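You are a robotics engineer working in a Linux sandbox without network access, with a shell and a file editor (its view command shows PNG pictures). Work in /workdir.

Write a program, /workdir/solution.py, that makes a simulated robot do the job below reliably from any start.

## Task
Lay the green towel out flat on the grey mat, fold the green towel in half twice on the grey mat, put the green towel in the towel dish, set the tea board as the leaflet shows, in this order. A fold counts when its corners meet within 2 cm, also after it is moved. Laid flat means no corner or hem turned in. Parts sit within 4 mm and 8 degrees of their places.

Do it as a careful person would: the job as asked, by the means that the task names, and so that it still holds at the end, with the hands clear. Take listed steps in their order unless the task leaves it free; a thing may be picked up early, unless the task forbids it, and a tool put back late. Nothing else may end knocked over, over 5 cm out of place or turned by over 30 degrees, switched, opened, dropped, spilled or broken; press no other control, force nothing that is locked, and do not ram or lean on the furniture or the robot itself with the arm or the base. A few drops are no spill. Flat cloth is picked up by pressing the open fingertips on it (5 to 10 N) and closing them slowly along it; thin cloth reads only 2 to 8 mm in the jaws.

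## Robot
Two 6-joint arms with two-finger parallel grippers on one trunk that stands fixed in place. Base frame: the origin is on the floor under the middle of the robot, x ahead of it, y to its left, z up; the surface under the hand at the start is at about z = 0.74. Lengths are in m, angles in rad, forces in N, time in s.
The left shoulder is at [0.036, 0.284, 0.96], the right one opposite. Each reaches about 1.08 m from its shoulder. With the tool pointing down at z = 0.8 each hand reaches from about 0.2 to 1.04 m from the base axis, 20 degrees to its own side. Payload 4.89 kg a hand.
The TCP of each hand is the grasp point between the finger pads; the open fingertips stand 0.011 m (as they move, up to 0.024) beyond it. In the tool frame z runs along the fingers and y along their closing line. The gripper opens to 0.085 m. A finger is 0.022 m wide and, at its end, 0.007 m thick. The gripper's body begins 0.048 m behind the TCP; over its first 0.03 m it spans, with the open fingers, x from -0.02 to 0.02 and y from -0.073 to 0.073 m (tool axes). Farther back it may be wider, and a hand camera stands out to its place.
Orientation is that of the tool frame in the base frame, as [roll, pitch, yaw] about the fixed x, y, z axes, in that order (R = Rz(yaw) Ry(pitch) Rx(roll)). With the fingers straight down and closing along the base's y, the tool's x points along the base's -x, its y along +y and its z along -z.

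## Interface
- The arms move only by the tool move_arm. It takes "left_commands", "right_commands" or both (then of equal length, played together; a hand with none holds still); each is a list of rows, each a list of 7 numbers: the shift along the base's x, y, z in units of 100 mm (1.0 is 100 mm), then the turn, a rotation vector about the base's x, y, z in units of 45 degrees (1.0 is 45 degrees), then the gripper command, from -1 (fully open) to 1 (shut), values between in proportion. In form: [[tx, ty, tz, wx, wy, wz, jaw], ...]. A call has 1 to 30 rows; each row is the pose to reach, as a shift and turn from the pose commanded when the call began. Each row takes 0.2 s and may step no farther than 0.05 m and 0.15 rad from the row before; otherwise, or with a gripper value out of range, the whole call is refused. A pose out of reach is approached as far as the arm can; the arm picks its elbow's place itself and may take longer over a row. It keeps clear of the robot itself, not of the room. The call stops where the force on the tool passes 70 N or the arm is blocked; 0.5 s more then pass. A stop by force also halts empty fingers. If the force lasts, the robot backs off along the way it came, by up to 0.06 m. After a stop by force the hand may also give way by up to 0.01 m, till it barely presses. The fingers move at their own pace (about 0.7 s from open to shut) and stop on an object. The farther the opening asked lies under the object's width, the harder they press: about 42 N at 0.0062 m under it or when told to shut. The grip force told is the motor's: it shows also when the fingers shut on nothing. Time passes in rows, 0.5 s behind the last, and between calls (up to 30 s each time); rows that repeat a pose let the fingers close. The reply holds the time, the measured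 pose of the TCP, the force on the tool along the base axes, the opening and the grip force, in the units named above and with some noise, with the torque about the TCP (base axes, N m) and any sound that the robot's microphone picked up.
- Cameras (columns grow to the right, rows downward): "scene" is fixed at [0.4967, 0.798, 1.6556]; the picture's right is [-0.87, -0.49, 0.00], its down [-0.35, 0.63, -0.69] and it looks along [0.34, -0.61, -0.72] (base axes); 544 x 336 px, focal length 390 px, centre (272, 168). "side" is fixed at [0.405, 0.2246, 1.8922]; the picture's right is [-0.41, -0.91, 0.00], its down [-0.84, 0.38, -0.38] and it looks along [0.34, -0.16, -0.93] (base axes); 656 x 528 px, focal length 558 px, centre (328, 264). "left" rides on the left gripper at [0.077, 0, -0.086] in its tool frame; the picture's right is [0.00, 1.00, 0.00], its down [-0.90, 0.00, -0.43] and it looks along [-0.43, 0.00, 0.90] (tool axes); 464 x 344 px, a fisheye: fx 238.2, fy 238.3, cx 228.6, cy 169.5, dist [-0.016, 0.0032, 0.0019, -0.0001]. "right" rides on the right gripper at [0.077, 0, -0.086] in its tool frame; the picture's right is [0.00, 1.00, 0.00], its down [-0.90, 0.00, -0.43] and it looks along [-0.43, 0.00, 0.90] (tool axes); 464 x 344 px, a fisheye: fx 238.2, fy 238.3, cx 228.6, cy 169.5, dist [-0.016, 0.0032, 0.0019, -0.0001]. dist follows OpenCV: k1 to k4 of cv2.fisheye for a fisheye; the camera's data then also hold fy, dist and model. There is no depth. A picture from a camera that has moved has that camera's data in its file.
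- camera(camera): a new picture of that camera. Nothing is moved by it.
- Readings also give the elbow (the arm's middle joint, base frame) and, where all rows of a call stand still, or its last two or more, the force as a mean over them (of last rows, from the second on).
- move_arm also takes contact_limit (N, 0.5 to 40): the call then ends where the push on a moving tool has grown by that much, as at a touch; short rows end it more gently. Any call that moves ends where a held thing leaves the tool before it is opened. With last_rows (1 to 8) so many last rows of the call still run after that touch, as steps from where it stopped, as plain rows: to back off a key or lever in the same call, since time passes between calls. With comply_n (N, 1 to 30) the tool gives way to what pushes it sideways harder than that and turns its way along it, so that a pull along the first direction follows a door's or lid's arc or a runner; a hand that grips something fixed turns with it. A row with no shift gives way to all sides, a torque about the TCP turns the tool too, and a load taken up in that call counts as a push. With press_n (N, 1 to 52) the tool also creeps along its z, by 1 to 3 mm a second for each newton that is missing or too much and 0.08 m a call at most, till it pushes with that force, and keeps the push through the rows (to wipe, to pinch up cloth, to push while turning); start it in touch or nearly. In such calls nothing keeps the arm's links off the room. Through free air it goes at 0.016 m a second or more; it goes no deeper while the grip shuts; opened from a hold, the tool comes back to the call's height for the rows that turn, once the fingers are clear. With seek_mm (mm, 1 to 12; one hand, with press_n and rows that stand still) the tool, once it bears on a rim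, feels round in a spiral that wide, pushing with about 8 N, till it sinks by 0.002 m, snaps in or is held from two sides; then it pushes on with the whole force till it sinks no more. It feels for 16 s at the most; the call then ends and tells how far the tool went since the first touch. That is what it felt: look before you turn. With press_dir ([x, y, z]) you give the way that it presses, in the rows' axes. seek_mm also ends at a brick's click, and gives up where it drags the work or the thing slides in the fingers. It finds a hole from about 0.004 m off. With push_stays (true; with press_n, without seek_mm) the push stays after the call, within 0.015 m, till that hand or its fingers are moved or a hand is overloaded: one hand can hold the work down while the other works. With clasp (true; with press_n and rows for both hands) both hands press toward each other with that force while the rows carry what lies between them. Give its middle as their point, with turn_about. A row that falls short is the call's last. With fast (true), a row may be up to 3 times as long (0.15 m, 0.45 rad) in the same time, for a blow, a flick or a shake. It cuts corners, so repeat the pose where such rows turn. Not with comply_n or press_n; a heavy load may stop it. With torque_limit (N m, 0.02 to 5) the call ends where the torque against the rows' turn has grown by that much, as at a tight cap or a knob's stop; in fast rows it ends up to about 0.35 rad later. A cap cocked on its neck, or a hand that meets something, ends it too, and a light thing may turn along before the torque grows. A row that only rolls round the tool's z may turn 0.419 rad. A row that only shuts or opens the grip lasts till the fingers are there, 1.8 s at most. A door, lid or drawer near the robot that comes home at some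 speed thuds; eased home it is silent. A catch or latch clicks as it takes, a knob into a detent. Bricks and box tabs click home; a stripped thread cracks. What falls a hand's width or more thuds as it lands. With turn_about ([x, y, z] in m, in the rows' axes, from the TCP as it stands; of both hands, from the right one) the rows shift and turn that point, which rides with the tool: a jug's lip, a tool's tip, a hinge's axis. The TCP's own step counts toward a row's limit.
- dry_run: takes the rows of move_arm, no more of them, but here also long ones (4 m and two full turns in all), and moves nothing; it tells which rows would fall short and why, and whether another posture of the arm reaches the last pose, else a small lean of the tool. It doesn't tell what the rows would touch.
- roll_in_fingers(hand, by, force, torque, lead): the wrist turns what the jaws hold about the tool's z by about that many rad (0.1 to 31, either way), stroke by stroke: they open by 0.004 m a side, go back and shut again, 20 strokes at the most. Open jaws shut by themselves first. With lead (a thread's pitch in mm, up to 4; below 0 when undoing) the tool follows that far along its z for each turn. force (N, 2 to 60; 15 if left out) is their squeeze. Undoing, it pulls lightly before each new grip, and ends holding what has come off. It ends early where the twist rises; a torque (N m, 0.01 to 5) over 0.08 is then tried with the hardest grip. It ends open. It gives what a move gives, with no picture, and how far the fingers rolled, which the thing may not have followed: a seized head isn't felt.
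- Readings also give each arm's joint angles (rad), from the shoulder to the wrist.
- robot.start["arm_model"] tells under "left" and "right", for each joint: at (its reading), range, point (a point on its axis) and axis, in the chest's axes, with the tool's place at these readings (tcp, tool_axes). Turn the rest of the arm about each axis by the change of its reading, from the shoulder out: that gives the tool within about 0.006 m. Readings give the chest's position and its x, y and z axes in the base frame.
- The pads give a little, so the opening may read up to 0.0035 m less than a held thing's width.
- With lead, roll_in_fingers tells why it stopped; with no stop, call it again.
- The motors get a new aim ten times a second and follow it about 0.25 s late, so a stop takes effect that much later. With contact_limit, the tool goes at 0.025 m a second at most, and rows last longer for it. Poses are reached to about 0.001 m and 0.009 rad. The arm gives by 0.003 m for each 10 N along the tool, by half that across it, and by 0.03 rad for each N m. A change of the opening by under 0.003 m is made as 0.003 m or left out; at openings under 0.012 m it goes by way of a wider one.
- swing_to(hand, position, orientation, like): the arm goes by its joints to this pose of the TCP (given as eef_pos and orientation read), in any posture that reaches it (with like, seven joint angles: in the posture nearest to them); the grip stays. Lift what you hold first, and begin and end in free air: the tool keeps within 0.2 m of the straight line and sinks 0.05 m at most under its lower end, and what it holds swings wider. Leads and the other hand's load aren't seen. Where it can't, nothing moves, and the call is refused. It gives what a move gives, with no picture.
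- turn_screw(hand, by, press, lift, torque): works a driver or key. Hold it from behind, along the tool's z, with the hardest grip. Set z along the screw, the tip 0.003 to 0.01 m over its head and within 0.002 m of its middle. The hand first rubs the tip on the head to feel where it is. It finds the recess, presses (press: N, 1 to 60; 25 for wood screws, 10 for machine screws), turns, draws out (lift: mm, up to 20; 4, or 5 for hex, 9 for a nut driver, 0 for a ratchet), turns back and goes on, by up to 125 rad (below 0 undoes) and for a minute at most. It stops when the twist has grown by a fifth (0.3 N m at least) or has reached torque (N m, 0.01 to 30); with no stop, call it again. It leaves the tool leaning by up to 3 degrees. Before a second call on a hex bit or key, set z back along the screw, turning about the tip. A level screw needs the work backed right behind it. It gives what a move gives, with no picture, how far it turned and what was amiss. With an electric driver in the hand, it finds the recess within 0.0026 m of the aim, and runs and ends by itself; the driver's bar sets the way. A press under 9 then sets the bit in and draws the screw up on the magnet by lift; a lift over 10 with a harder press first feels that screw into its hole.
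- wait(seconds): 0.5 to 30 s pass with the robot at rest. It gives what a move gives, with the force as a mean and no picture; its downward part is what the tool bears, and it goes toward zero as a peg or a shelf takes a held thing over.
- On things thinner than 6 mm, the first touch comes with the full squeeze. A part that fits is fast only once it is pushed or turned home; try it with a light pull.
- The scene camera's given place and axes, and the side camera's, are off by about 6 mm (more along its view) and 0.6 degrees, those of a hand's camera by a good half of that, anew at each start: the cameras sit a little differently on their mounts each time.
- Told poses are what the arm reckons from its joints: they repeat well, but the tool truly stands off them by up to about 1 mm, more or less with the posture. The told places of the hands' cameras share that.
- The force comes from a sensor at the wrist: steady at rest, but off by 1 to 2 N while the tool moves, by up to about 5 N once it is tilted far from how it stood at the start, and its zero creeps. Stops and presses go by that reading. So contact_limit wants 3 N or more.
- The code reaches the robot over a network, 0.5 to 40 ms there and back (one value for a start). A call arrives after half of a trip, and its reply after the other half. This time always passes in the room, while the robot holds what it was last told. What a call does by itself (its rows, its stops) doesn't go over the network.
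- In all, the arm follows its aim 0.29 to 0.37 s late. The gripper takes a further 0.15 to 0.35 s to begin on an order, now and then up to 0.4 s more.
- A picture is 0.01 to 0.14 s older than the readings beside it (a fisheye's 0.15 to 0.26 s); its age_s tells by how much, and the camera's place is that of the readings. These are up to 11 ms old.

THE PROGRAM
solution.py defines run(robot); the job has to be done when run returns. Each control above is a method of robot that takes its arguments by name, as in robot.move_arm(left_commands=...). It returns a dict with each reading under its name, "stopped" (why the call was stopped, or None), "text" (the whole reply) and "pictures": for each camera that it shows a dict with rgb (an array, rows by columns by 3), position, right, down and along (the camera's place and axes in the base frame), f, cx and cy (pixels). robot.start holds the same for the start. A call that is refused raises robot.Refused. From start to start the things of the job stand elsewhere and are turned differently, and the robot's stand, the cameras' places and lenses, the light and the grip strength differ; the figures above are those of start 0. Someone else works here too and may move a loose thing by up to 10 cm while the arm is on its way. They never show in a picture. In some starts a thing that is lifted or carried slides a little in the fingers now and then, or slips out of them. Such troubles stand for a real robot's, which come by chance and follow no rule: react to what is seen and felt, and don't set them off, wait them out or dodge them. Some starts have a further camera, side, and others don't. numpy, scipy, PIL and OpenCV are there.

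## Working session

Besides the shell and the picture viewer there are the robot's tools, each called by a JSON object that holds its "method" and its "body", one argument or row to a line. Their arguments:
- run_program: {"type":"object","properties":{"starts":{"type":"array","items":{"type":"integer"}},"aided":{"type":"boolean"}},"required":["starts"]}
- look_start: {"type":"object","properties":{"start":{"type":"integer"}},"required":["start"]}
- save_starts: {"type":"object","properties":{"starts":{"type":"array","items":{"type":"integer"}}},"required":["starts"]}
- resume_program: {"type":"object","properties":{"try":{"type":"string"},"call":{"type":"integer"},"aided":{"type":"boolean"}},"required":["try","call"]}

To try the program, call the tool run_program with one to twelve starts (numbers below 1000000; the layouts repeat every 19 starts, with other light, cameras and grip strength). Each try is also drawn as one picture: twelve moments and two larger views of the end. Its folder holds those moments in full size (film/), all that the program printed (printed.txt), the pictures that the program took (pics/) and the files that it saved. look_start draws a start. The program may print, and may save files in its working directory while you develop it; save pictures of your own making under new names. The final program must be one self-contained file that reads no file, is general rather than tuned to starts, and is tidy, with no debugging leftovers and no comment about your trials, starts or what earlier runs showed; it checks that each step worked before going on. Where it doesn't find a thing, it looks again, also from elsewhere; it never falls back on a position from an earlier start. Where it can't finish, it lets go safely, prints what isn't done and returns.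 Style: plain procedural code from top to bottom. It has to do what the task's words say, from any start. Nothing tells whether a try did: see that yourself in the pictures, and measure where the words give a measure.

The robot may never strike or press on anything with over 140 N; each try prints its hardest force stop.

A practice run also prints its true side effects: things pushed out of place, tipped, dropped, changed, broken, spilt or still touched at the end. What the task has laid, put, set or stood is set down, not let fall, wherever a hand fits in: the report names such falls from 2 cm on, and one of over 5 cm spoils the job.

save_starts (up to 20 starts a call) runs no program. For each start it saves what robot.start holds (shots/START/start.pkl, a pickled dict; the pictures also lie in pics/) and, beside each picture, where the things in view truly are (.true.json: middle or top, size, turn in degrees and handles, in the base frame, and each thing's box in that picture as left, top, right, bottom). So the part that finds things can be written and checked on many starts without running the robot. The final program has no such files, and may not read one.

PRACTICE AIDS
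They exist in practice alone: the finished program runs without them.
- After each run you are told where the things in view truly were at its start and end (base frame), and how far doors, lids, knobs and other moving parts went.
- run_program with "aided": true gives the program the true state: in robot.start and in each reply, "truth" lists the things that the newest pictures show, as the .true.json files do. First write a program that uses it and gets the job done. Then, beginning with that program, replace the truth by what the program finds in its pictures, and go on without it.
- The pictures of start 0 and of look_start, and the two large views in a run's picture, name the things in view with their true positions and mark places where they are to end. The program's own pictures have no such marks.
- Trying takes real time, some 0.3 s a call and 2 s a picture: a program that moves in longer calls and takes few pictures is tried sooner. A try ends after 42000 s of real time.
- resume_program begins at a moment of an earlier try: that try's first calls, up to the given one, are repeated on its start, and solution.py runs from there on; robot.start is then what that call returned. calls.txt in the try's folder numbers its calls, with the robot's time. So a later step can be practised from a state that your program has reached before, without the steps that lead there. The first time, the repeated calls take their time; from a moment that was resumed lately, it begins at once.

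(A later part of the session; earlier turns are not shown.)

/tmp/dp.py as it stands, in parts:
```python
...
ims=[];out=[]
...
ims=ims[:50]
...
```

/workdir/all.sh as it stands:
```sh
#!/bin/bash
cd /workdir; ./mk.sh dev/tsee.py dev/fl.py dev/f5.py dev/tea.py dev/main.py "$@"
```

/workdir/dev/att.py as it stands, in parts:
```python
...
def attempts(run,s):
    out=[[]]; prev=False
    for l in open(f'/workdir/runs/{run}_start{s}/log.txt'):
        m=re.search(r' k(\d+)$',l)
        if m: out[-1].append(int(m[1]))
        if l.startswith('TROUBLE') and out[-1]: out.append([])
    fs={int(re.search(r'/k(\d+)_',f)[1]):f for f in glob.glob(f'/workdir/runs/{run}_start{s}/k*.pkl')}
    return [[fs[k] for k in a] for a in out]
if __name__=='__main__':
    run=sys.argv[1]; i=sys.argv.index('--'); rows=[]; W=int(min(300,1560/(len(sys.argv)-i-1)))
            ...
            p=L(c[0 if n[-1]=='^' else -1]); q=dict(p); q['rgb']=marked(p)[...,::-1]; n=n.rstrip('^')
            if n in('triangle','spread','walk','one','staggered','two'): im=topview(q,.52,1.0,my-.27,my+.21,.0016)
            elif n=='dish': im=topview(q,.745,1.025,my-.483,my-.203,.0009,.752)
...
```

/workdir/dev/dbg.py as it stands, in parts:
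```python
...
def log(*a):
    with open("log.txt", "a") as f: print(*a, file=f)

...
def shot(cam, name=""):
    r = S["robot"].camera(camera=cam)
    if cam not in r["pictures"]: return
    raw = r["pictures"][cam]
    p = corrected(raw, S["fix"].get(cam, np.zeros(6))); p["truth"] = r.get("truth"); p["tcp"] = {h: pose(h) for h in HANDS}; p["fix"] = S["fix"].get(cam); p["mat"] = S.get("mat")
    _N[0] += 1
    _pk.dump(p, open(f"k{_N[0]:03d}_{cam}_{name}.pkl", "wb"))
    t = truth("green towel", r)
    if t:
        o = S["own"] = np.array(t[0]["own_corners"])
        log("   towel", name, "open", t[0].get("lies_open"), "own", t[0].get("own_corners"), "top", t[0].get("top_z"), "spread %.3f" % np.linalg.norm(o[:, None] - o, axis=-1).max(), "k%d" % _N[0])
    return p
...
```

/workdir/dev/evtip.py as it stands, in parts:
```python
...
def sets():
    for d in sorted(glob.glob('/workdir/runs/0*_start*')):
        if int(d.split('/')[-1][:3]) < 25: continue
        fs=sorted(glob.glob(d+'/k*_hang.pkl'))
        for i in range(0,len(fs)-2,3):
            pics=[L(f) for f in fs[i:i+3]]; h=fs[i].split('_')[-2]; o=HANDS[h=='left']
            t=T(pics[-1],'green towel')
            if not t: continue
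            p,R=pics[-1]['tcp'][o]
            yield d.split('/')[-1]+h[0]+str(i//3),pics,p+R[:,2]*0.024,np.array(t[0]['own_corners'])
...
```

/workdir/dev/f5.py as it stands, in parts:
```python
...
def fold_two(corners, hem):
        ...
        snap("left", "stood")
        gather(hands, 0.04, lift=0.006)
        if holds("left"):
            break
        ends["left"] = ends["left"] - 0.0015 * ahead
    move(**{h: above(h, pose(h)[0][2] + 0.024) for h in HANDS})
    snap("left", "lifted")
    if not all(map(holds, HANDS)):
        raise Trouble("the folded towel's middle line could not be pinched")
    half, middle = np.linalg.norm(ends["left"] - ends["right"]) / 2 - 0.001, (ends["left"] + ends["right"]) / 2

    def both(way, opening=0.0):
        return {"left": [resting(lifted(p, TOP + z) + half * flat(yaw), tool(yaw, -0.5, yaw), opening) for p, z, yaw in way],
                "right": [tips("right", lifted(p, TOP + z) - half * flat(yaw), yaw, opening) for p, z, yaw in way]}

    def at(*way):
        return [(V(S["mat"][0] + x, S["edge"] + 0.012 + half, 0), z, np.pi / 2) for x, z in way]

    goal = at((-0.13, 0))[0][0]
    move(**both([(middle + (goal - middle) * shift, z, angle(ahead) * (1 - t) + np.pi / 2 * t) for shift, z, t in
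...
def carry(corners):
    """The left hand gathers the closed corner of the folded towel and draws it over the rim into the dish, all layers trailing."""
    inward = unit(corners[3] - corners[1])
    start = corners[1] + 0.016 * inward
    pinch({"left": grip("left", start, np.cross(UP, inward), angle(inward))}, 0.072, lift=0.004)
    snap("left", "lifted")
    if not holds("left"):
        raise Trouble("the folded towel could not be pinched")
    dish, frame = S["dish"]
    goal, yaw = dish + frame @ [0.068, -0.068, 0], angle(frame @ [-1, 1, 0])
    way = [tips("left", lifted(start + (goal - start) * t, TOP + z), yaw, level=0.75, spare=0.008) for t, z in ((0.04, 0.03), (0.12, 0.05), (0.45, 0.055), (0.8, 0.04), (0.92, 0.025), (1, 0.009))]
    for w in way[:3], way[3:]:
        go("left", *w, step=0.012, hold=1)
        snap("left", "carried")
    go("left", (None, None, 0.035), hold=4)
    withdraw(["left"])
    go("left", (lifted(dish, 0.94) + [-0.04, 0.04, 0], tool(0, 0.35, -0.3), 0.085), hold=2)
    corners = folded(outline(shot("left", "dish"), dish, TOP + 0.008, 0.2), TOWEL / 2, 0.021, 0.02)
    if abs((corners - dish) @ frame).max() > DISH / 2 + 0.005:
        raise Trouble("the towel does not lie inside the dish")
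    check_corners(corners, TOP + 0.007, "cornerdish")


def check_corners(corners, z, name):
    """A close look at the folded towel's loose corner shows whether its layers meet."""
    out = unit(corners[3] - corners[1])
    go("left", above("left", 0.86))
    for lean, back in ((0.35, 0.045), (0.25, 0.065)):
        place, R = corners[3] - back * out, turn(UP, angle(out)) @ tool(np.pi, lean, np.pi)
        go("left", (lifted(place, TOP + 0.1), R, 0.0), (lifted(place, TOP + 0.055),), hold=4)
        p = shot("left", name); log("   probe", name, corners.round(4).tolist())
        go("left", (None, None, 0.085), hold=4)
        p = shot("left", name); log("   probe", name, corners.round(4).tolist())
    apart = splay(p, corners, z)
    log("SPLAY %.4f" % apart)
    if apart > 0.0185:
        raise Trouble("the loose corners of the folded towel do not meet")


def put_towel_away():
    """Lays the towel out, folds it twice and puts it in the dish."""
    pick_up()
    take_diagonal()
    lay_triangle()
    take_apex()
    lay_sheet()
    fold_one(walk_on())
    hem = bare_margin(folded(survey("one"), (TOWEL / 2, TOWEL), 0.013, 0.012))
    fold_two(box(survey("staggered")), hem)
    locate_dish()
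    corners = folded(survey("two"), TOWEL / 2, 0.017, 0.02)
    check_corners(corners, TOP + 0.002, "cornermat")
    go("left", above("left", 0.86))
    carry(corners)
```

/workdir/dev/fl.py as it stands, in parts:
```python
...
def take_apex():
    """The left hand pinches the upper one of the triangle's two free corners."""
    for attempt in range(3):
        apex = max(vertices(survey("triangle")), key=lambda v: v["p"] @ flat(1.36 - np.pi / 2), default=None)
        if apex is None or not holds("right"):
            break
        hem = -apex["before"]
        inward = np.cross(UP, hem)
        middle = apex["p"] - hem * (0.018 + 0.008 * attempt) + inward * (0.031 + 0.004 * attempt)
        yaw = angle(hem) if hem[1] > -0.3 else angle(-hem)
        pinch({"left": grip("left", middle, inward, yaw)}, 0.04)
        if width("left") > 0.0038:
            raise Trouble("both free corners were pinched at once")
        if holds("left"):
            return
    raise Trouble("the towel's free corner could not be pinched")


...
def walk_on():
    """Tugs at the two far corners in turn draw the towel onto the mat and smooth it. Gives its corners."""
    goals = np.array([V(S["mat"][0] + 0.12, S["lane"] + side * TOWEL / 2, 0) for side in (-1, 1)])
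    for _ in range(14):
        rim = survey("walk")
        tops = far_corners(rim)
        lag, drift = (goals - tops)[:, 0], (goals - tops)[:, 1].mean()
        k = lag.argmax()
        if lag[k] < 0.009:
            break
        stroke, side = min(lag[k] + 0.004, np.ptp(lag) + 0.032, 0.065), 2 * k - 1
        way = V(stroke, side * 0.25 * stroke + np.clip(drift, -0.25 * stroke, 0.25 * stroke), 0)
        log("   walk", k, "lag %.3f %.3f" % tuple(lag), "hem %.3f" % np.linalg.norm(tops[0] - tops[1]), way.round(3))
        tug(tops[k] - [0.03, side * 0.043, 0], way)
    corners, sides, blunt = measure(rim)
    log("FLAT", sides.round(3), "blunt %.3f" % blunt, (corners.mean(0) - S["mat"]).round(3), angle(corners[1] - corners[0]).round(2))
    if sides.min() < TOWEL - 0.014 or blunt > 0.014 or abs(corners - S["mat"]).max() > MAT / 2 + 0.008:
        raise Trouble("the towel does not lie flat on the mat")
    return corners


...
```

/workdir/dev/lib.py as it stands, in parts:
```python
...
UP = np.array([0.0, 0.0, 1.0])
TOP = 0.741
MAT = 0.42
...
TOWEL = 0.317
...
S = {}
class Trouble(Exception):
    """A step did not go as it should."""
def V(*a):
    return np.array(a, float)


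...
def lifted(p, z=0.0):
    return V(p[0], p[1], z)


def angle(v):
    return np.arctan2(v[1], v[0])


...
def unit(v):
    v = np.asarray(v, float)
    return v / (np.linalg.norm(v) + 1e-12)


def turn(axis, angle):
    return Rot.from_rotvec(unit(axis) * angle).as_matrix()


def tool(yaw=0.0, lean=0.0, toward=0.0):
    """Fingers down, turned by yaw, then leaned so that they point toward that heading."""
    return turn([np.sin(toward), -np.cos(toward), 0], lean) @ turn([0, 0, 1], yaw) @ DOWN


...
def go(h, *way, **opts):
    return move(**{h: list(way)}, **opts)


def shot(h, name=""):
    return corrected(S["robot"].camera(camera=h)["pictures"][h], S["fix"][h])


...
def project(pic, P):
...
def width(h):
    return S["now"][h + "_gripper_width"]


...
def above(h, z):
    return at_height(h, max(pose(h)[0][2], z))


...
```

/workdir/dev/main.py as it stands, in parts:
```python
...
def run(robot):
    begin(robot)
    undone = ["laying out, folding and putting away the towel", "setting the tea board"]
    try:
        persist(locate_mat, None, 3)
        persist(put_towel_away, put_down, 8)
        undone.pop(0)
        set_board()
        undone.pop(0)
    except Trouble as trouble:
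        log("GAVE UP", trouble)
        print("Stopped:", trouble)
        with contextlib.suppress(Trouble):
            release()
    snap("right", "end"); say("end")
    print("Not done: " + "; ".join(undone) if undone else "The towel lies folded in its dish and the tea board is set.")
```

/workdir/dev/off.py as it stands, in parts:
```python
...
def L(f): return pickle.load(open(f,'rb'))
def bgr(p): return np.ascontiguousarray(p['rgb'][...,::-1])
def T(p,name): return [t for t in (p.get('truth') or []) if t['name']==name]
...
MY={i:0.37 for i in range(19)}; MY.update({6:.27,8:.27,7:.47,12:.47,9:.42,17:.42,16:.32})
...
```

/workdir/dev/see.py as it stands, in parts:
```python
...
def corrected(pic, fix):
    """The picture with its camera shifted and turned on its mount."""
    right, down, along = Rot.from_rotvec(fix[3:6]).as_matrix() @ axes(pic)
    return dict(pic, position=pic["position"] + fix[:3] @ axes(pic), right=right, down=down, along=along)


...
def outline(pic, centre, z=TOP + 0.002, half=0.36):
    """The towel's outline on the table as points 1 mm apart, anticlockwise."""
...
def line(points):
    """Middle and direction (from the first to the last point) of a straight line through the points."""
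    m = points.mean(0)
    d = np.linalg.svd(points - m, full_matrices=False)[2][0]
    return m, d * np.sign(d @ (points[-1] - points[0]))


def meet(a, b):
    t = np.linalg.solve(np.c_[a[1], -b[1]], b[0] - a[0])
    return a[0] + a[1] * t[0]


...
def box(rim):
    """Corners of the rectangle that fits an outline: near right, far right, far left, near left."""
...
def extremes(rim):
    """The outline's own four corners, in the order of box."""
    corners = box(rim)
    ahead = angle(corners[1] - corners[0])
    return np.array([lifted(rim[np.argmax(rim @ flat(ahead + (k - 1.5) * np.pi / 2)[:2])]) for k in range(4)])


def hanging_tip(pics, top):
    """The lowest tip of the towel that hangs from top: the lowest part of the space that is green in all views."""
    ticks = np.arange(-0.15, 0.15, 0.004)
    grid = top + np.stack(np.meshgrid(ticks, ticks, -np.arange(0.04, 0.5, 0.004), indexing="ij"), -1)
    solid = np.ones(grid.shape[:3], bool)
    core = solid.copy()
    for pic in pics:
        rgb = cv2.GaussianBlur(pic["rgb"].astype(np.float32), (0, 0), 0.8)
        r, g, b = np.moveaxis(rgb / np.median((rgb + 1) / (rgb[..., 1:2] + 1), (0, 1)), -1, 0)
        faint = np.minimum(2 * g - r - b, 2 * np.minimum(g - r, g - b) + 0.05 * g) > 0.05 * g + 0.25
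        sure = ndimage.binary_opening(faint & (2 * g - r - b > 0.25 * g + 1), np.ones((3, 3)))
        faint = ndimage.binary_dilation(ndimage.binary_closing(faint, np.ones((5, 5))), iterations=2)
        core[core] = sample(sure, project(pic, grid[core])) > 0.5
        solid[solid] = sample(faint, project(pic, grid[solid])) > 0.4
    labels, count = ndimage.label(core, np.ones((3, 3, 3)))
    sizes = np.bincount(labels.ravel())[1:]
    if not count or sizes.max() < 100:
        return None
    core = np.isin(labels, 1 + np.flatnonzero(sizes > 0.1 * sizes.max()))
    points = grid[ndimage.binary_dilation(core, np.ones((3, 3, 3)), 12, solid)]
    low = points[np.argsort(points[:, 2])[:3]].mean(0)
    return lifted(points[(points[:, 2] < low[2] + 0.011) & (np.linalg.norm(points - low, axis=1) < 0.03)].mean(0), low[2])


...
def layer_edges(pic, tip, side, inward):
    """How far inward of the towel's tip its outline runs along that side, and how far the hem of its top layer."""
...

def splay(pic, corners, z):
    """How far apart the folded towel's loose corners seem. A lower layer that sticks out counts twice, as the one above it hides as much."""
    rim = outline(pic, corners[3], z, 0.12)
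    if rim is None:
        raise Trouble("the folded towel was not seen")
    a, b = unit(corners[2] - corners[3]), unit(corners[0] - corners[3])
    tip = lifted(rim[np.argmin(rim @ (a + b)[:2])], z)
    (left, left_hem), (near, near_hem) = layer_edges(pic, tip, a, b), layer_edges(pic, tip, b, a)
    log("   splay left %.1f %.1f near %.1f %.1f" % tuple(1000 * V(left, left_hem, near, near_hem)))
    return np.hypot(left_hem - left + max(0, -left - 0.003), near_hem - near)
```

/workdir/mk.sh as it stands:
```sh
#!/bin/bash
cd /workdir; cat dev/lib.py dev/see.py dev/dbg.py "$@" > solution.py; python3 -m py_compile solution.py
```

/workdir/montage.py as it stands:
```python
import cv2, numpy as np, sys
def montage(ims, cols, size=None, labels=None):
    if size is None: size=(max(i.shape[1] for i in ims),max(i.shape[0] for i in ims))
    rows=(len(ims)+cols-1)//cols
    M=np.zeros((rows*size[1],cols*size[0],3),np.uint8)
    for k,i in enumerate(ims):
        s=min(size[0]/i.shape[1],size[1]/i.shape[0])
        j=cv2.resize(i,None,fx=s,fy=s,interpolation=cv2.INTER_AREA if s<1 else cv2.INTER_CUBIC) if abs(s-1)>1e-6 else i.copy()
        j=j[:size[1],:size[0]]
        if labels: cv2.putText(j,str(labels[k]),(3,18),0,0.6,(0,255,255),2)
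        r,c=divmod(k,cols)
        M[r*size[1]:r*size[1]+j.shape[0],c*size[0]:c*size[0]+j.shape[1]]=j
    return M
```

View /workdir/v/a.png

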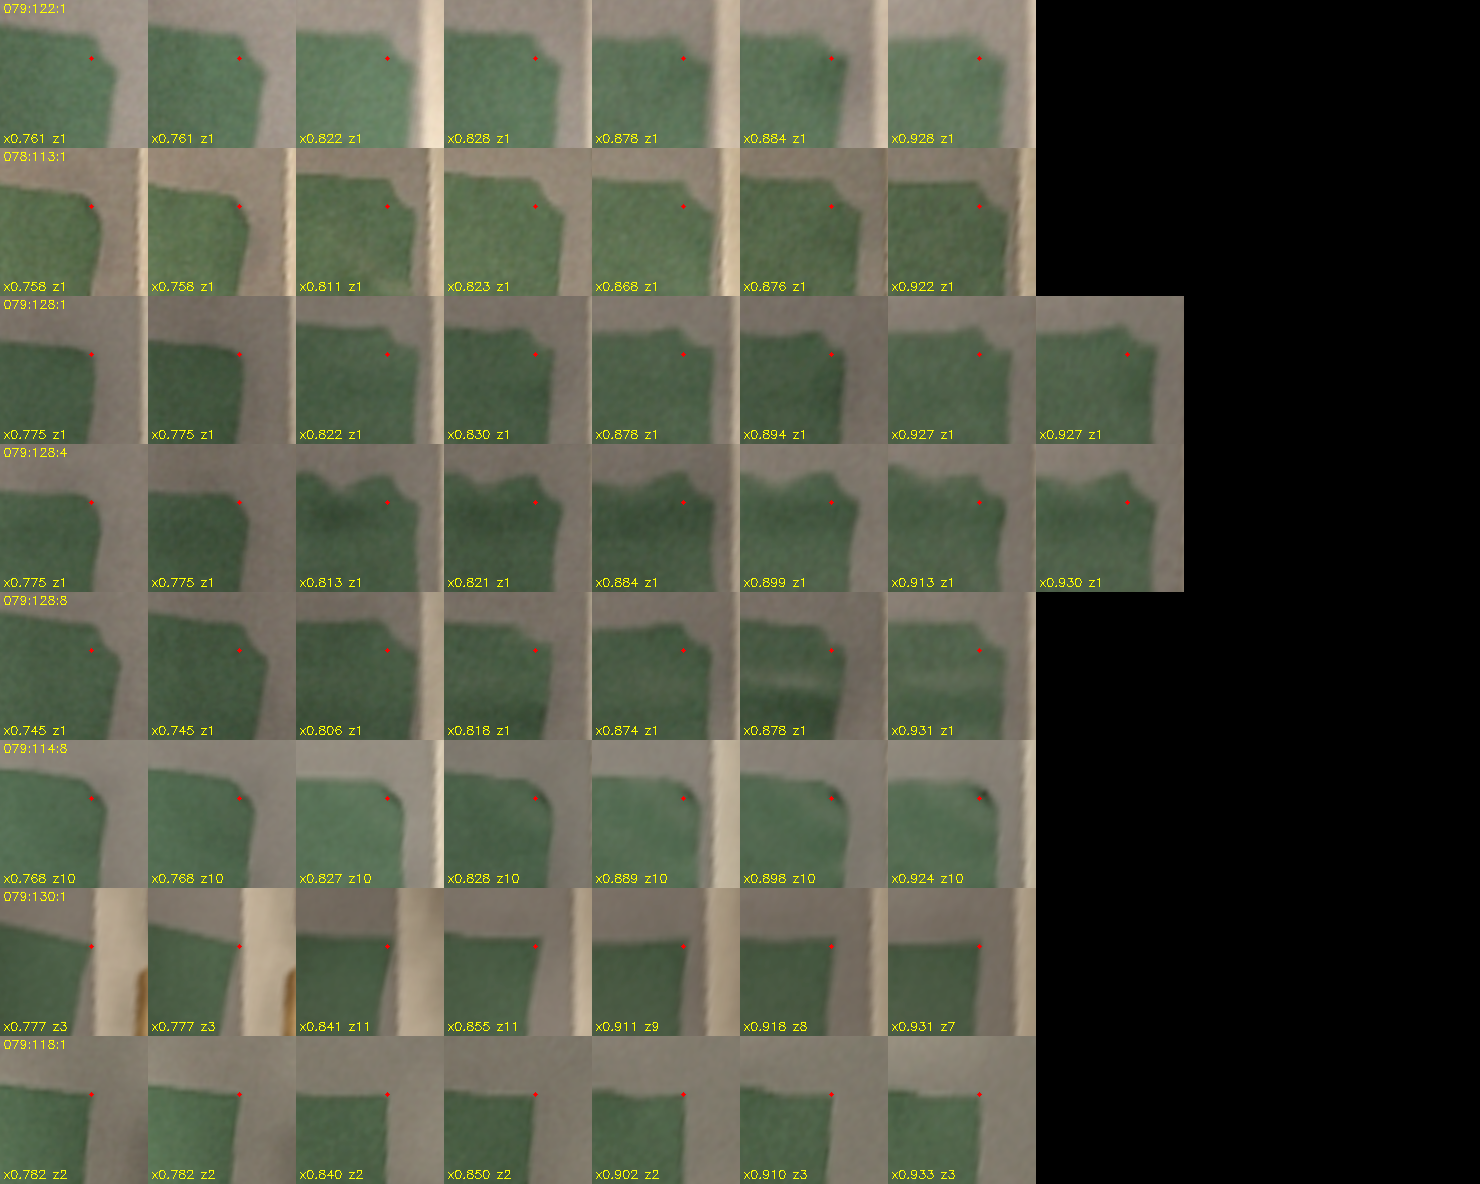

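```bash
cd /workdir && cat > /tmp/fx.py <<'E'
exec(open('/workdir/dev/att.py').read().split("if __name__")[0])
rows=[]
for a in sys.argv[1:]:
    run,s,k=a.split(':'); s=int(s); my=MY[s%19]; fs=attempts(run,s)[int(k)-1]; ims=[]
    t=T(L([f for f in fs if f.endswith('_spread.pkl')][0]),'green towel')[0]; o=np.array(t['own_corners']); i=np.argmax(o@[1,-1,0])
    if not rows: print(t)
    tr=np.array(T(L([f for f in fs if f.endswith('_triangle.pkl')][-1]),'green towel')[0]['own_corners'])
    print(a,'corner',i,'apex offset',((tr[i]-sorted(tr,key=lambda q:np.linalg.norm(q-tr[i]))[1])*1000).round())
    hang=[f for f in fs if f.endswith('_hang.pkl')]
    for f in [hang[-2]]+[([f for f in fs if f.endswith('_'+n+'.pkl')] or [None])[-1] for n in ('triangle','sheet','laid','spread','walk','one','two','cornermat')]:
        if f is None: ims.append(ims[0]*0); continue
        p=L(f); c=np.array(T(p,'green towel')[0]['own_corners'])[i]; uv=project(p,c); k=170/0.09*np.linalg.norm(c-p['position'])/238
        im=cv2.warpAffine(bgr(p),np.array([[k,0,85-uv[0]*k],[0,k,85-uv[1]*k]]),(170,170),flags=cv2.INTER_CUBIC); im=np.clip(255*(im/255.)**.6,0,255).astype(np.uint8)
        cv2.circle(im,(85,85),2,(0,0,255),-1); cv2.putText(im,f.split('_')[-1][:-4],(3,165),0,.4,(0,255,255),1); ims.append(im)
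    r=np.hstack(ims); cv2.putText(r,a,(3,12),0,.4,(0,255,255),1); rows.append(r)
cv2.imwrite('/workdir/v/a.png',np.vstack(rows))
E
rm -f v/a.png; python3 /tmp/fx.py 079:122:1 078:113:1 079:128:1 079:128:4 079:128:8 079:114:8 079:130:1 079:118:1
```

```text
{'name': 'green towel', 'centre': [0.645, 0.256, 0.737], 'corners': [[0.775, 0.107, 0.744], [0.809, 0.408, 0.742], [0.524, 0.4, 0.679], [0.515, 0.12, 0.735]], 'top_z': 0.755, 'own_corners': [[0.809, 0.408, 0.742], [0.524, 0.4, 0.679], [0.539, 0.106, 0.745], [0.761, 0.109, 0.742]], 'lies_open': 0.83}
079:122:1 corner 3 apex offset [-30.   1.  -2.]
078:113:1 corner 3 apex offset [-48.  -7.  -2.]
079:128:1 corner 3 apex offset [-48.   3.  -1.]
079:128:4 corner 1 apex offset [-42.   1. -13.]
079:128:8 corner 3 apex offset [ -1. -10. -11.]
079:114:8 corner 3 apex offset [-32.   5.   5.]
079:130:1 corner 3 apex offset [ 27. -14.   0.]
079:118:1 corner 3 apex offset [-33. -10.   0.]
```

View /workdir/v/a.png

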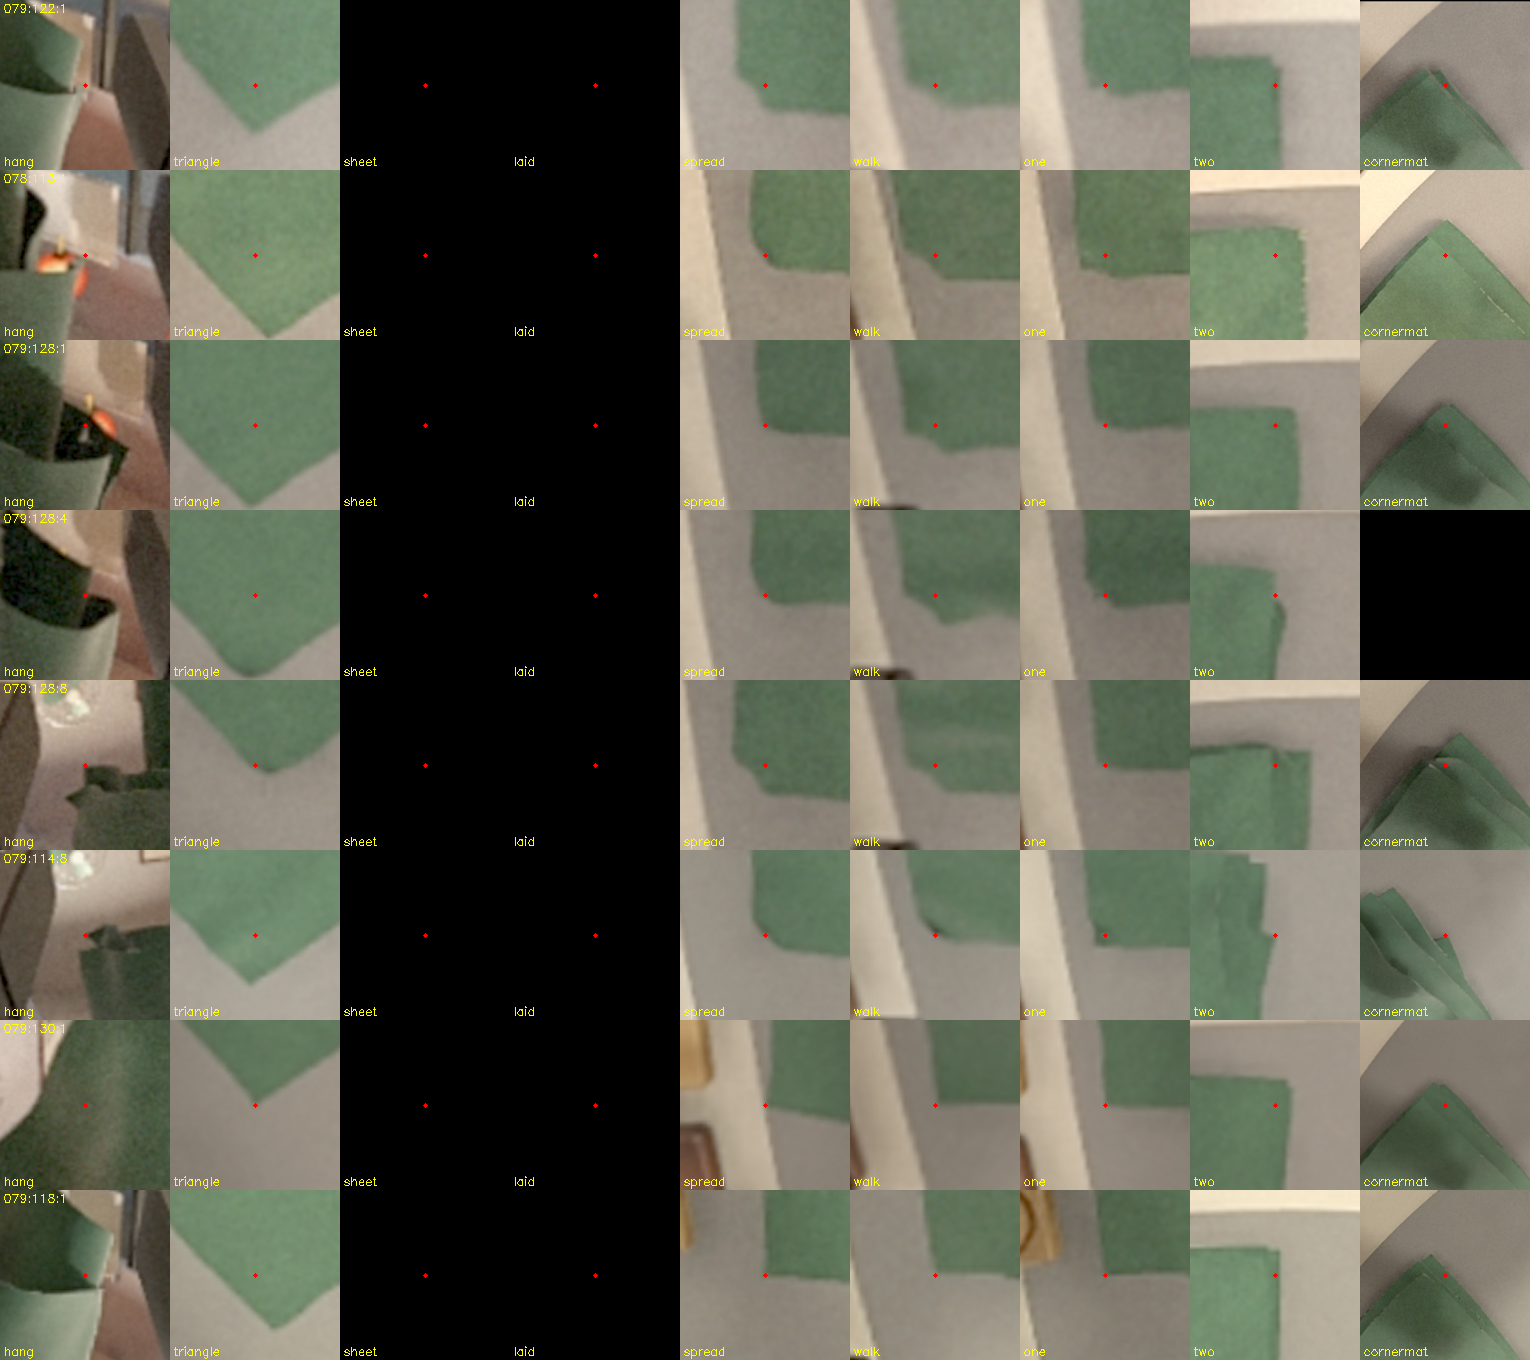

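```bash
cd /workdir && cat > /tmp/fy.py <<'E'
exec(open('/workdir/dev/att.py').read().split("if __name__")[0])
rows=[]
for run in sys.argv[1:]:
  for d in sorted(glob.glob(f'/workdir/runs/{run}_start*')):
    s=int(d.split('start')[1]); my=MY[s%19]
    try: A=attempts(run,s)
    except Exception: continue
    for a,fs in enumerate(A):
        g=lambda n:[f for f in fs if f.endswith('_'+n+'.pkl')]
        if not g('walk') or not g('sheet'): continue
        own=lambda f:np.array(T(L(f),'green towel')[0]['own_corners'])
        try: o=own(g('walk')[0]); tr=own(g('triangle')[-1]); sh=own(g('sheet')[0])
        except IndexError: continue
        i=np.argmax(o@[1,-1,0]); j=(i+2)%4
        p=L(g('walk')[-1]); rim=outline(p,V(.81,my,0)); w=own(g('walk')[-1]); ins=np.linalg.norm((extremes(rim)-w[i])[:,:2],axis=1).min()
        b=[tr[(i+1)%4],tr[(i+3)%4]]; n=np.cross(unit(b[0]-b[1]),UP); 
        rows.append(((tr[i]-tr[j])[0],'%s %d:%d offset %s heights low %.0f top %.0f hang z %.0f in %.0f'%(run,s,a+1,((tr[i]-tr[j])*1000).round(),abs((tr[i]-b[0])@n)*1000,abs((tr[j]-b[0])@n)*1000,sh[i][2]*1000,ins*1000)))
for r in sorted(rows): print(r[1])
E
python3 /tmp/fy.py 075 076 077 078 079
```

```text
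Traceback (most recent call last):
  File "/tmp/fy.py", line 15, in <module>
    p=L(g('walk')[-1]); rim=outline(p,V(.81,my,0)); w=own(g('walk')[-1]); ins=np.linalg.norm((extremes(rim)-w[i])[:,:2],axis=1).min()
                                                                                              ~~~~~~~~^^^^^
  File "<string>", line 187, in extremes
  File "<string>", line 175, in box
TypeError: unsupported operand type(s) for *: 'NoneType' and 'int'
```

```bash
cd /workdir && sed -i 's/ins=np.linalg.norm((extremes(rim)-w\[i\])\[:,:2\],axis=1).min()/ins=np.linalg.norm((extremes(rim)-w[i])[:,:2],axis=1).min() if rim is not None else -1/' /tmp/fy.py && python3 /tmp/fy.py 075 076 077 078 079 | sed 's/offset//; s/heights//; s/  */ /g'
```

```text
075 86:1 [-160. 99. 0.] low 44 top 221 hang z 773 in 5
075 76:2 [-152. -71. 1.] low 35 top 160 hang z 778 in 9
078 110:1 [-148. -36. 0.] low 56 top 200 hang z 776 in 3
079 120:1 [-135. -38. 0.] low 32 top 153 hang z 804 in 4
075 92:3 [-117. -41. -5.] low 44 top 150 hang z 774 in 12
079 131:1 [-114. -21. 0.] low 70 top 176 hang z 801 in 2
078 108:2 [-113. 31. -4.] low 71 top 187 hang z 788 in 4
078 103:1 [-110. -32. 0.] low 43 top 141 hang z 809 in 5
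079 119:1 [-103. 22. -2.] low 76 top 181 hang z 784 in 4
079 114:1 [-98. 21. 0.] low 77 top 176 hang z 775 in 3
075 92:5 [-91. 25. -7.] low 109 top 202 hang z 802 in 10
075 76:1 [-88. 8. 0.] low 96 top 183 hang z 788 in 6
079 115:1 [-87. 11. 0.] low 98 top 184 hang z 774 in 3
075 85:1 [ -86. -420. 50.] low 149 top 148 hang z 1073 in -1000
078 102:1 [-85. -10. 0.] low 114 top 197 hang z 797 in 5
075 76:3 [-81. 27. -1.] low 103 top 187 hang z 767 in 3
075 83:4 [-69. 3. 9.] low 55 top 122 hang z 841 in 12
075 78:1 [-69. 19. 2.] low 127 top 198 hang z 792 in 5
079 114:2 [-67. -30. 0.] low 126 top 187 hang z 795 in 5
075 80:1 [-61. -4. -6.] low 149 top 209 hang z 796 in 2
079 118:4 [-59. 25. 0.] low 154 top 215 hang z 761 in 3
075 80:2 [-58. 5. -2.] low 144 top 202 hang z 793 in 19
075 81:1 [-57. 3. 0.] low 111 top 167 hang z 776 in 5
079 116:1 [-53. 33. 0.] low 118 top 175 hang z 773 in 1
079 126:1 [-53. 0. 1.] low 124 top 175 hang z 774 in 5
078 107:2 [-51. 18. 0.] low 149 top 201 hang z 770 in 1
079 114:3 [-51. -31. 0.] low 149 top 196 hang z 780 in 3
075 83:1 [-49. -3. -1.] low 131 top 177 hang z 765 in 5
078 113:1 [-48. -7. -2.] low 115 top 161 hang z 797 in 12
079 128:1 [-48. 3. -1.] low 134 top 181 hang z 788 in 15
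075 79:1 [-46. -11. 2.] low 165 top 210 hang z 785 in 4
079 128:4 [-42. 1. -13.] low 113 top 154 hang z 779 in 16
075 76:6 [-39. 17. -8.] low 169 top 208 hang z 765 in 5
075 80:3 [-38. -29. 0.] low 84 top 117 hang z 793 in 3
079 130:2 [-36. 5. 0.] low 147 top 183 hang z 783 in 4
079 117:1 [-34. -4. 0.] low 129 top 161 hang z 790 in 2
075 88:1 [-34. -11. -1.] low 129 top 161 hang z 771 in 4
078 106:1 [-34. -13. 0.] low 162 top 194 hang z 788 in 2
079 118:1 [-33. -10. 0.] low 144 top 174 hang z 776 in 2
078 109:1 [-32. -1. -7.] low 128 top 159 hang z 796 in 2
079 114:8 [-32. 5. 5.] low 119 top 152 hang z 782 in 7
079 122:1 [-30. 1. -2.] low 98 top 127 hang z 784 in 12
075 83:6 [-24. 13. 6.] low 169 top 193 hang z 776 in 8
078 112:1 [-24. -1. 0.] low 152 top 175 hang z 780 in 4
078 104:1 [-23. -3. -4.] low 140 top 162 hang z 769 in 4
078 107:1 [-23. -20. 1.] low 157 top 177 hang z 773 in 2
075 83:2 [-22. 12. -13.] low 142 top 166 hang z 771 in 3
075 83:3 [-22. 26. 4.] low 64 top 97 hang z 790 in 2
078 111:1 [-19. 0. 0.] low 144 top 163 hang z 777 in 2
078 99:1 [-17. -12. 0.] low 134 top 147 hang z 784 in 4
075 92:4 [-15. 11. -7.] low 129 top 146 hang z 791 in 16
075 92:6 [-14. 8. 8.] low 134 top 149 hang z 776 in 10
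079 118:2 [-14. 7. 0.] low 126 top 141 hang z 772 in 2
079 114:5 [-13. -5. -4.] low 134 top 146 hang z 788 in 5
075 92:2 [-13. 1. -8.] low 157 top 170 hang z 776 in 11
075 82:1 [-12. 26. -2.] low 135 top 153 hang z 757 in 5
079 131:2 [-8. 19. 1.] low 145 top 156 hang z 777 in 1
075 92:1 [-5. -3. -2.] low 144 top 148 hang z 769 in 11
079 117:2 [-3. -1. -9.] low 110 top 113 hang z 793 in 5
079 128:7 [ -1. -15. -10.] low 133 top 131 hang z 800 in 1
079 128:8 [ -1. -10. -11.] low 120 top 119 hang z 790 in 13
079 114:6 [0. 8. 0.] low 111 top 113 hang z 778 in 3
075 83:5 [ 1. 3. -14.] low 158 top 157 hang z 778 in 5
079 118:3 [11. -6. -2.] low 140 top 128 hang z 778 in 3
075 76:4 [13. 11. -5.] low 177 top 165 hang z 785 in 2
075 76:5 [24. 11. 1.] low 201 top 178 hang z 781 in 2
079 130:1 [ 27. -14. 0.] low 193 top 165 hang z 780 in 2
079 128:3 [ 32. 6. -12.] low 210 top 178 hang z 769 in 3
```

```bash
cd /workdir && rm -f v/a.png; python3 /tmp/fx.py 075:92:1 075:92:2 075:92:3 075:92:4 075:92:5 075:92:6 075:80:2 075:83:4 075:76:2 | tail -9
```

```text
Traceback (most recent call last):
  File "/tmp/fx.py", line 5, in <module>
    t=T(L([f for f in fs if f.endswith('_spread.pkl')][0]),'green towel')[0]; o=np.array(t['own_corners']); i=np.argmax(o@[1,-1,0])
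          ~~~~~~~~~~~~~~~~~~~~~~~~~~~~~~~~~~~~~~~~~~~~^^^
IndexError: list index out of range
```

View /workdir/v/a.png

```text
The path /workdir/v/a.png does not exist. Please provide a valid path.
```

```bash
cd /workdir && sed -i "s/if f.endswith('_spread.pkl')\]\[0\]/if f.endswith('_walk.pkl')][0]/; s/for f in \[hang\[-2\]\]+/for f in [hang[-2],[f for f in fs if f.endswith('_walk.pkl')][0]]+/; s/('triangle','sheet','laid','spread','walk'/('triangle','walk'/" /tmp/fx.py; rm -f v/a.png; python3 /tmp/fx.py 075:92:1 075:92:2 075:92:3 075:92:4 075:92:5 075:92:6 075:80:2 075:83:4 | tail -8
```

```text
075:92:1 corner 3 apex offset [-5. -3. -2.]
075:92:2 corner 3 apex offset [-13.   1.  -8.]
075:92:3 corner 3 apex offset [-117.  -41.   -5.]
075:92:4 corner 3 apex offset [-15.  11.  -7.]
075:92:5 corner 3 apex offset [-91.  25.  -7.]
075:92:6 corner 1 apex offset [-14.   8.   8.]
075:80:2 corner 3 apex offset [-58.   5.  -2.]
075:83:4 corner 1 apex offset [-69.   3.   9.]
```

View /workdir/v/a.png

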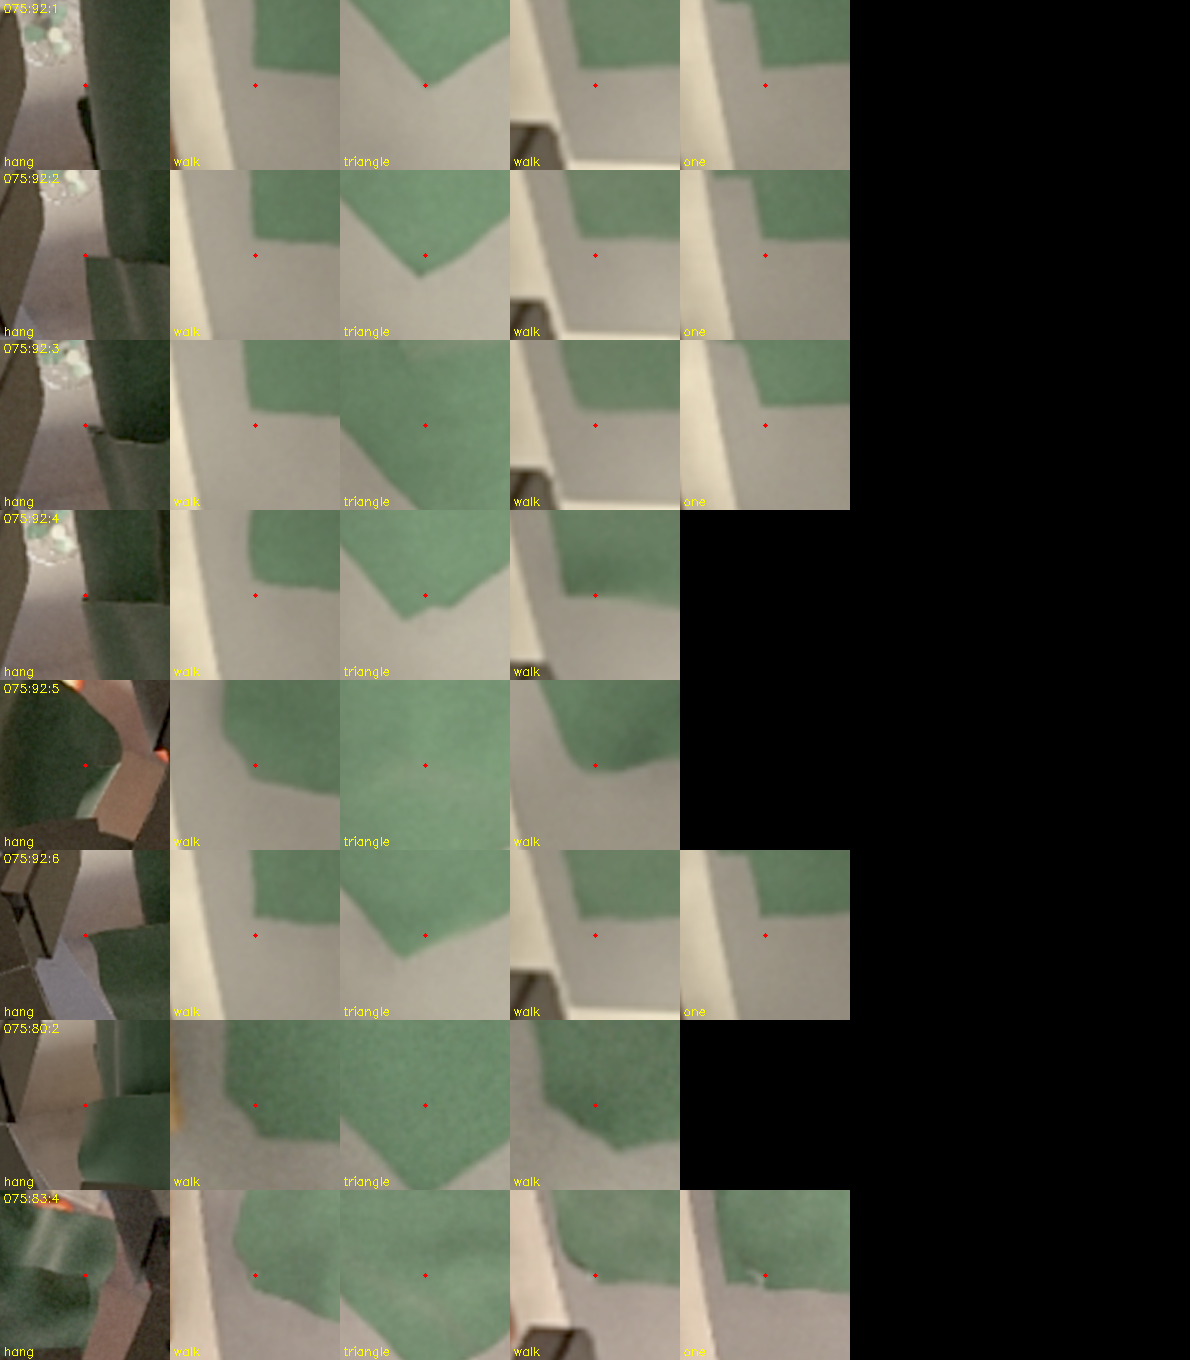

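```bash
cd /workdir && cat > /tmp/mvd.py <<'E'
exec(open('/workdir/dev/off.py').read())
for run in sys.argv[1:]:
  for d in sorted(glob.glob(f'/workdir/runs/{run}_start*')):
    last={}
    for f in sorted(glob.glob(d+'/k*.pkl')):
        p=L(f); n=f.split('/')[-1][:-4]
        if '_tea' in n and 'tea' in last: break
        if '_tea' in n: last['tea']=1
        for t in p.get('truth') or []:
            if t['name'] in('green towel','tasting cup') or 'centre' not in t or len(T(p,t['name']))>1: continue
            c=V(*t['centre']); k=t['name']
            if k in last and 0.004<np.linalg.norm(c-last[k][0])<0.3: print(d[-3:],k,last[k][1],'->',n,((c-last[k][0])*1000).round(),t.get('yaw'))
            last[k]=(c,n)
E
python3 /tmp/mvd.py 078 079
```

```text
130 tea board k090_left_cornermat -> k091_left_lifted [-51. -14.   0.] -93.0
```

```bash
cd /workdir && python3 - <<'E'
def sub(f,a,b):
    s=open(f).read(); assert s.count(a)==1,(f,a,s.count(a)); open(f,'w').write(s.replace(a,b))
f='dev/f5.py'
sub(f,'''        raise Trouble("the folded towel's middle line could not be pinched")
''','''        raise Trouble("the folded towel's middle line could not be pinched")
    if width("left") < 0.00255:
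        raise Trouble("only one layer of the folded towel was pinched")
''')
sub(f,"[0.068, -0.068, 0]","[0.058, -0.069, 0]")
s=open(f).read(); i=s.index("def check_corners"); j=s.index("def put_towel_away")
s=s[:i]+'''def check_corners(corners, z, name):
    """A close look at the folded towel's loose corner shows whether its layers meet."""
    out = unit(corners[3] - corners[1])
    go("left", above("left", 0.86))
    for lean, back in ((0.3, 0.052), (0.1, 0.075)):
        place, R = corners[3] - back * out, turn(UP, angle(out)) @ tool(np.pi, lean, np.pi)
        go("left", (lifted(place, TOP + 0.1), R, 0.085), (lifted(place, TOP + 0.055),), hold=3)
        apart = splay(shot("left", name), corners, z)
        log("   probe", name, corners.round(4).tolist())
        log("SPLAY", apart)
        if apart is not None:
            break
    if apart is None or apart > 0.018:
        raise Trouble("the loose corners of the folded towel were not seen to meet")


'''+s[j:]
open(f,'w').write(s)
f='dev/fl.py'
sub(f,'width("left") > 0.0038','width("left") > 0.0034')
sub(f,'''    if sides.min() < TOWEL - 0.014 or blunt > 0.014 or abs(corners - S["mat"]).max() > MAT / 2 + 0.008:
        raise Trouble("the towel does not lie flat on the mat")
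''','''    if sides.min() < TOWEL - 0.014 or blunt > 0.016 or abs(corners - S["mat"]).max() > MAT / 2 + 0.008:
        raise Trouble("the towel does not lie flat on the mat")
    if turned_in(rim) > 0.0098:
        raise Trouble("a corner of the towel is turned in")
''')
f='dev/see.py'
sub(f,'''def hanging_tip(''','''def turned_in(rim):
    """How far the outline keeps from the worst of the places where the lines of two hems meet."""
    at = [np.linalg.norm(rim - corner[:2], axis=1).argmin() for corner in box(rim)]
    hems = [line(np.roll(rim, -at[k - 1], 0)[30:(at[k] - at[k - 1]) % len(rim) - 30]) for k in range(4)]
    return max(np.linalg.norm(rim - meet(hems[k - 1], hems[k]), axis=1).min() for k in range(4))


def hanging_tip(''')
s=open(f).read(); i=s.index("def splay")
s=s[:i]+'''def splay(pic, corners, z):
    """How far apart the folded towel's loose corners seem, if they are seen. A lower layer that sticks out counts twice, as it hides as much."""
    rim = outline(pic, corners[3], z, 0.12)
    a, b = unit(corners[2] - corners[3]), unit(corners[0] - corners[3])
    tip = None if rim is None else lifted(rim[np.argmin(rim @ (a + b)[:2])], z)
    if tip is None or np.linalg.norm((tip - corners[3])[:2]) > 0.025:
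        return None
    (left, left_hem), (near, near_hem) = layer_edges(pic, tip, a, b), layer_edges(pic, tip, b, a)
    log("   splay left %.1f %.1f near %.1f %.1f" % tuple(1000 * V(left, left_hem, near, near_hem)))
    return np.hypot(left_hem - left + max(0, -left - 0.003), near_hem - near)
'''
open(f,'w').write(s)
sub('dev/main.py',"put_down, 8)","put_down, 16)")
E
cat /tmp/pr.py | head -20; grep -h -B3 "both free corners" runs/07*_start*/log.txt | grep RESULT; python3 - <<'E'
import glob,re
rows=[]
for f in glob.glob('/workdir/runs/07[5-9]_start*/log.txt'):
    on=False;w=None
    for l in open(f):
        if 'towel triangle' in l: on=True
        if on and l.startswith('RESULT'): w=float(re.search(r'[\d.]+(?=})',l)[0])
        if on and (l.startswith('TROUBLE') or l.startswith('FLAT')): rows.append((w or 0,l[:4] if l[0]=='F' else l[8:40])); on=False
import collections
for k,v in sorted(collections.Counter(rows).items()): 
    if k[0]>0.0024: print(k,v)
E
```

```text
exec(open('/workdir/dev/off.py').read())
import re,ast
def probes(run,s,name):
    cs=[np.array(ast.literal_eval(l.split(name)[1].strip())) for l in open(f'/workdir/runs/{run}_start{s}/log.txt') if l.strip().startswith('probe '+name)]
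    return list(zip(K(run,s,name),cs))
def rect(p,c,z,res=0.0003):
    a,b=unit(c[2]-c[3]),unit(c[0]-c[3]); t=np.arange(-0.015,0.075,res)
    P=lifted(c[3],z)+t[::-1,None,None]*a+t[None,:,None]*b
    rgb=sample(p['rgb'],project(p,P)); g=np.log(rgb.sum(-1)+8)
    h=ndimage.gaussian_filter(g,1.2)-ndimage.gaussian_filter(g,9)
    im=cv2.cvtColor(np.clip(128+h*900,0,255).astype(np.uint8),cv2.COLOR_GRAY2BGR)
    im[greenness(cv2.GaussianBlur(rgb,(0,0),2))<0.015]//=np.array([2,2,1],np.uint8)
    o=np.array(T(p,'green towel')[0]['own_corners'])
    for q in o:
        q=on_plane(p,project(p,q),z)-lifted(c[3],z); cv2.circle(im,(int((q@b+.015)/res),len(t)-int((q@a+.015)/res)),3,(0,255,0),1)
    return im,np.linalg.norm(o[:,None]-o,axis=-1).max()
if __name__=='__main__':
    run,name,which=sys.argv[1],sys.argv[2],int(sys.argv[3]); ims=[]
    for s in sys.argv[4:]:
        ps=probes(run,s,name)
RESULT {'l': 0.004}
(0.0025, 'FLAT') 8
(0.0027, 'FLAT') 9
(0.0027, 'the towel did not come down spre') 1
(0.0028, 'FLAT') 8
(0.0029, 'FLAT') 8
(0.0029, 'the towel did not come down spre') 1
(0.003, 'FLAT') 1
(0.0035, 'the towel did not come down spre') 1
(0.004, 'both free corners were pinched a') 1
(0.0051, 'the green towel does not lie on ') 1
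```

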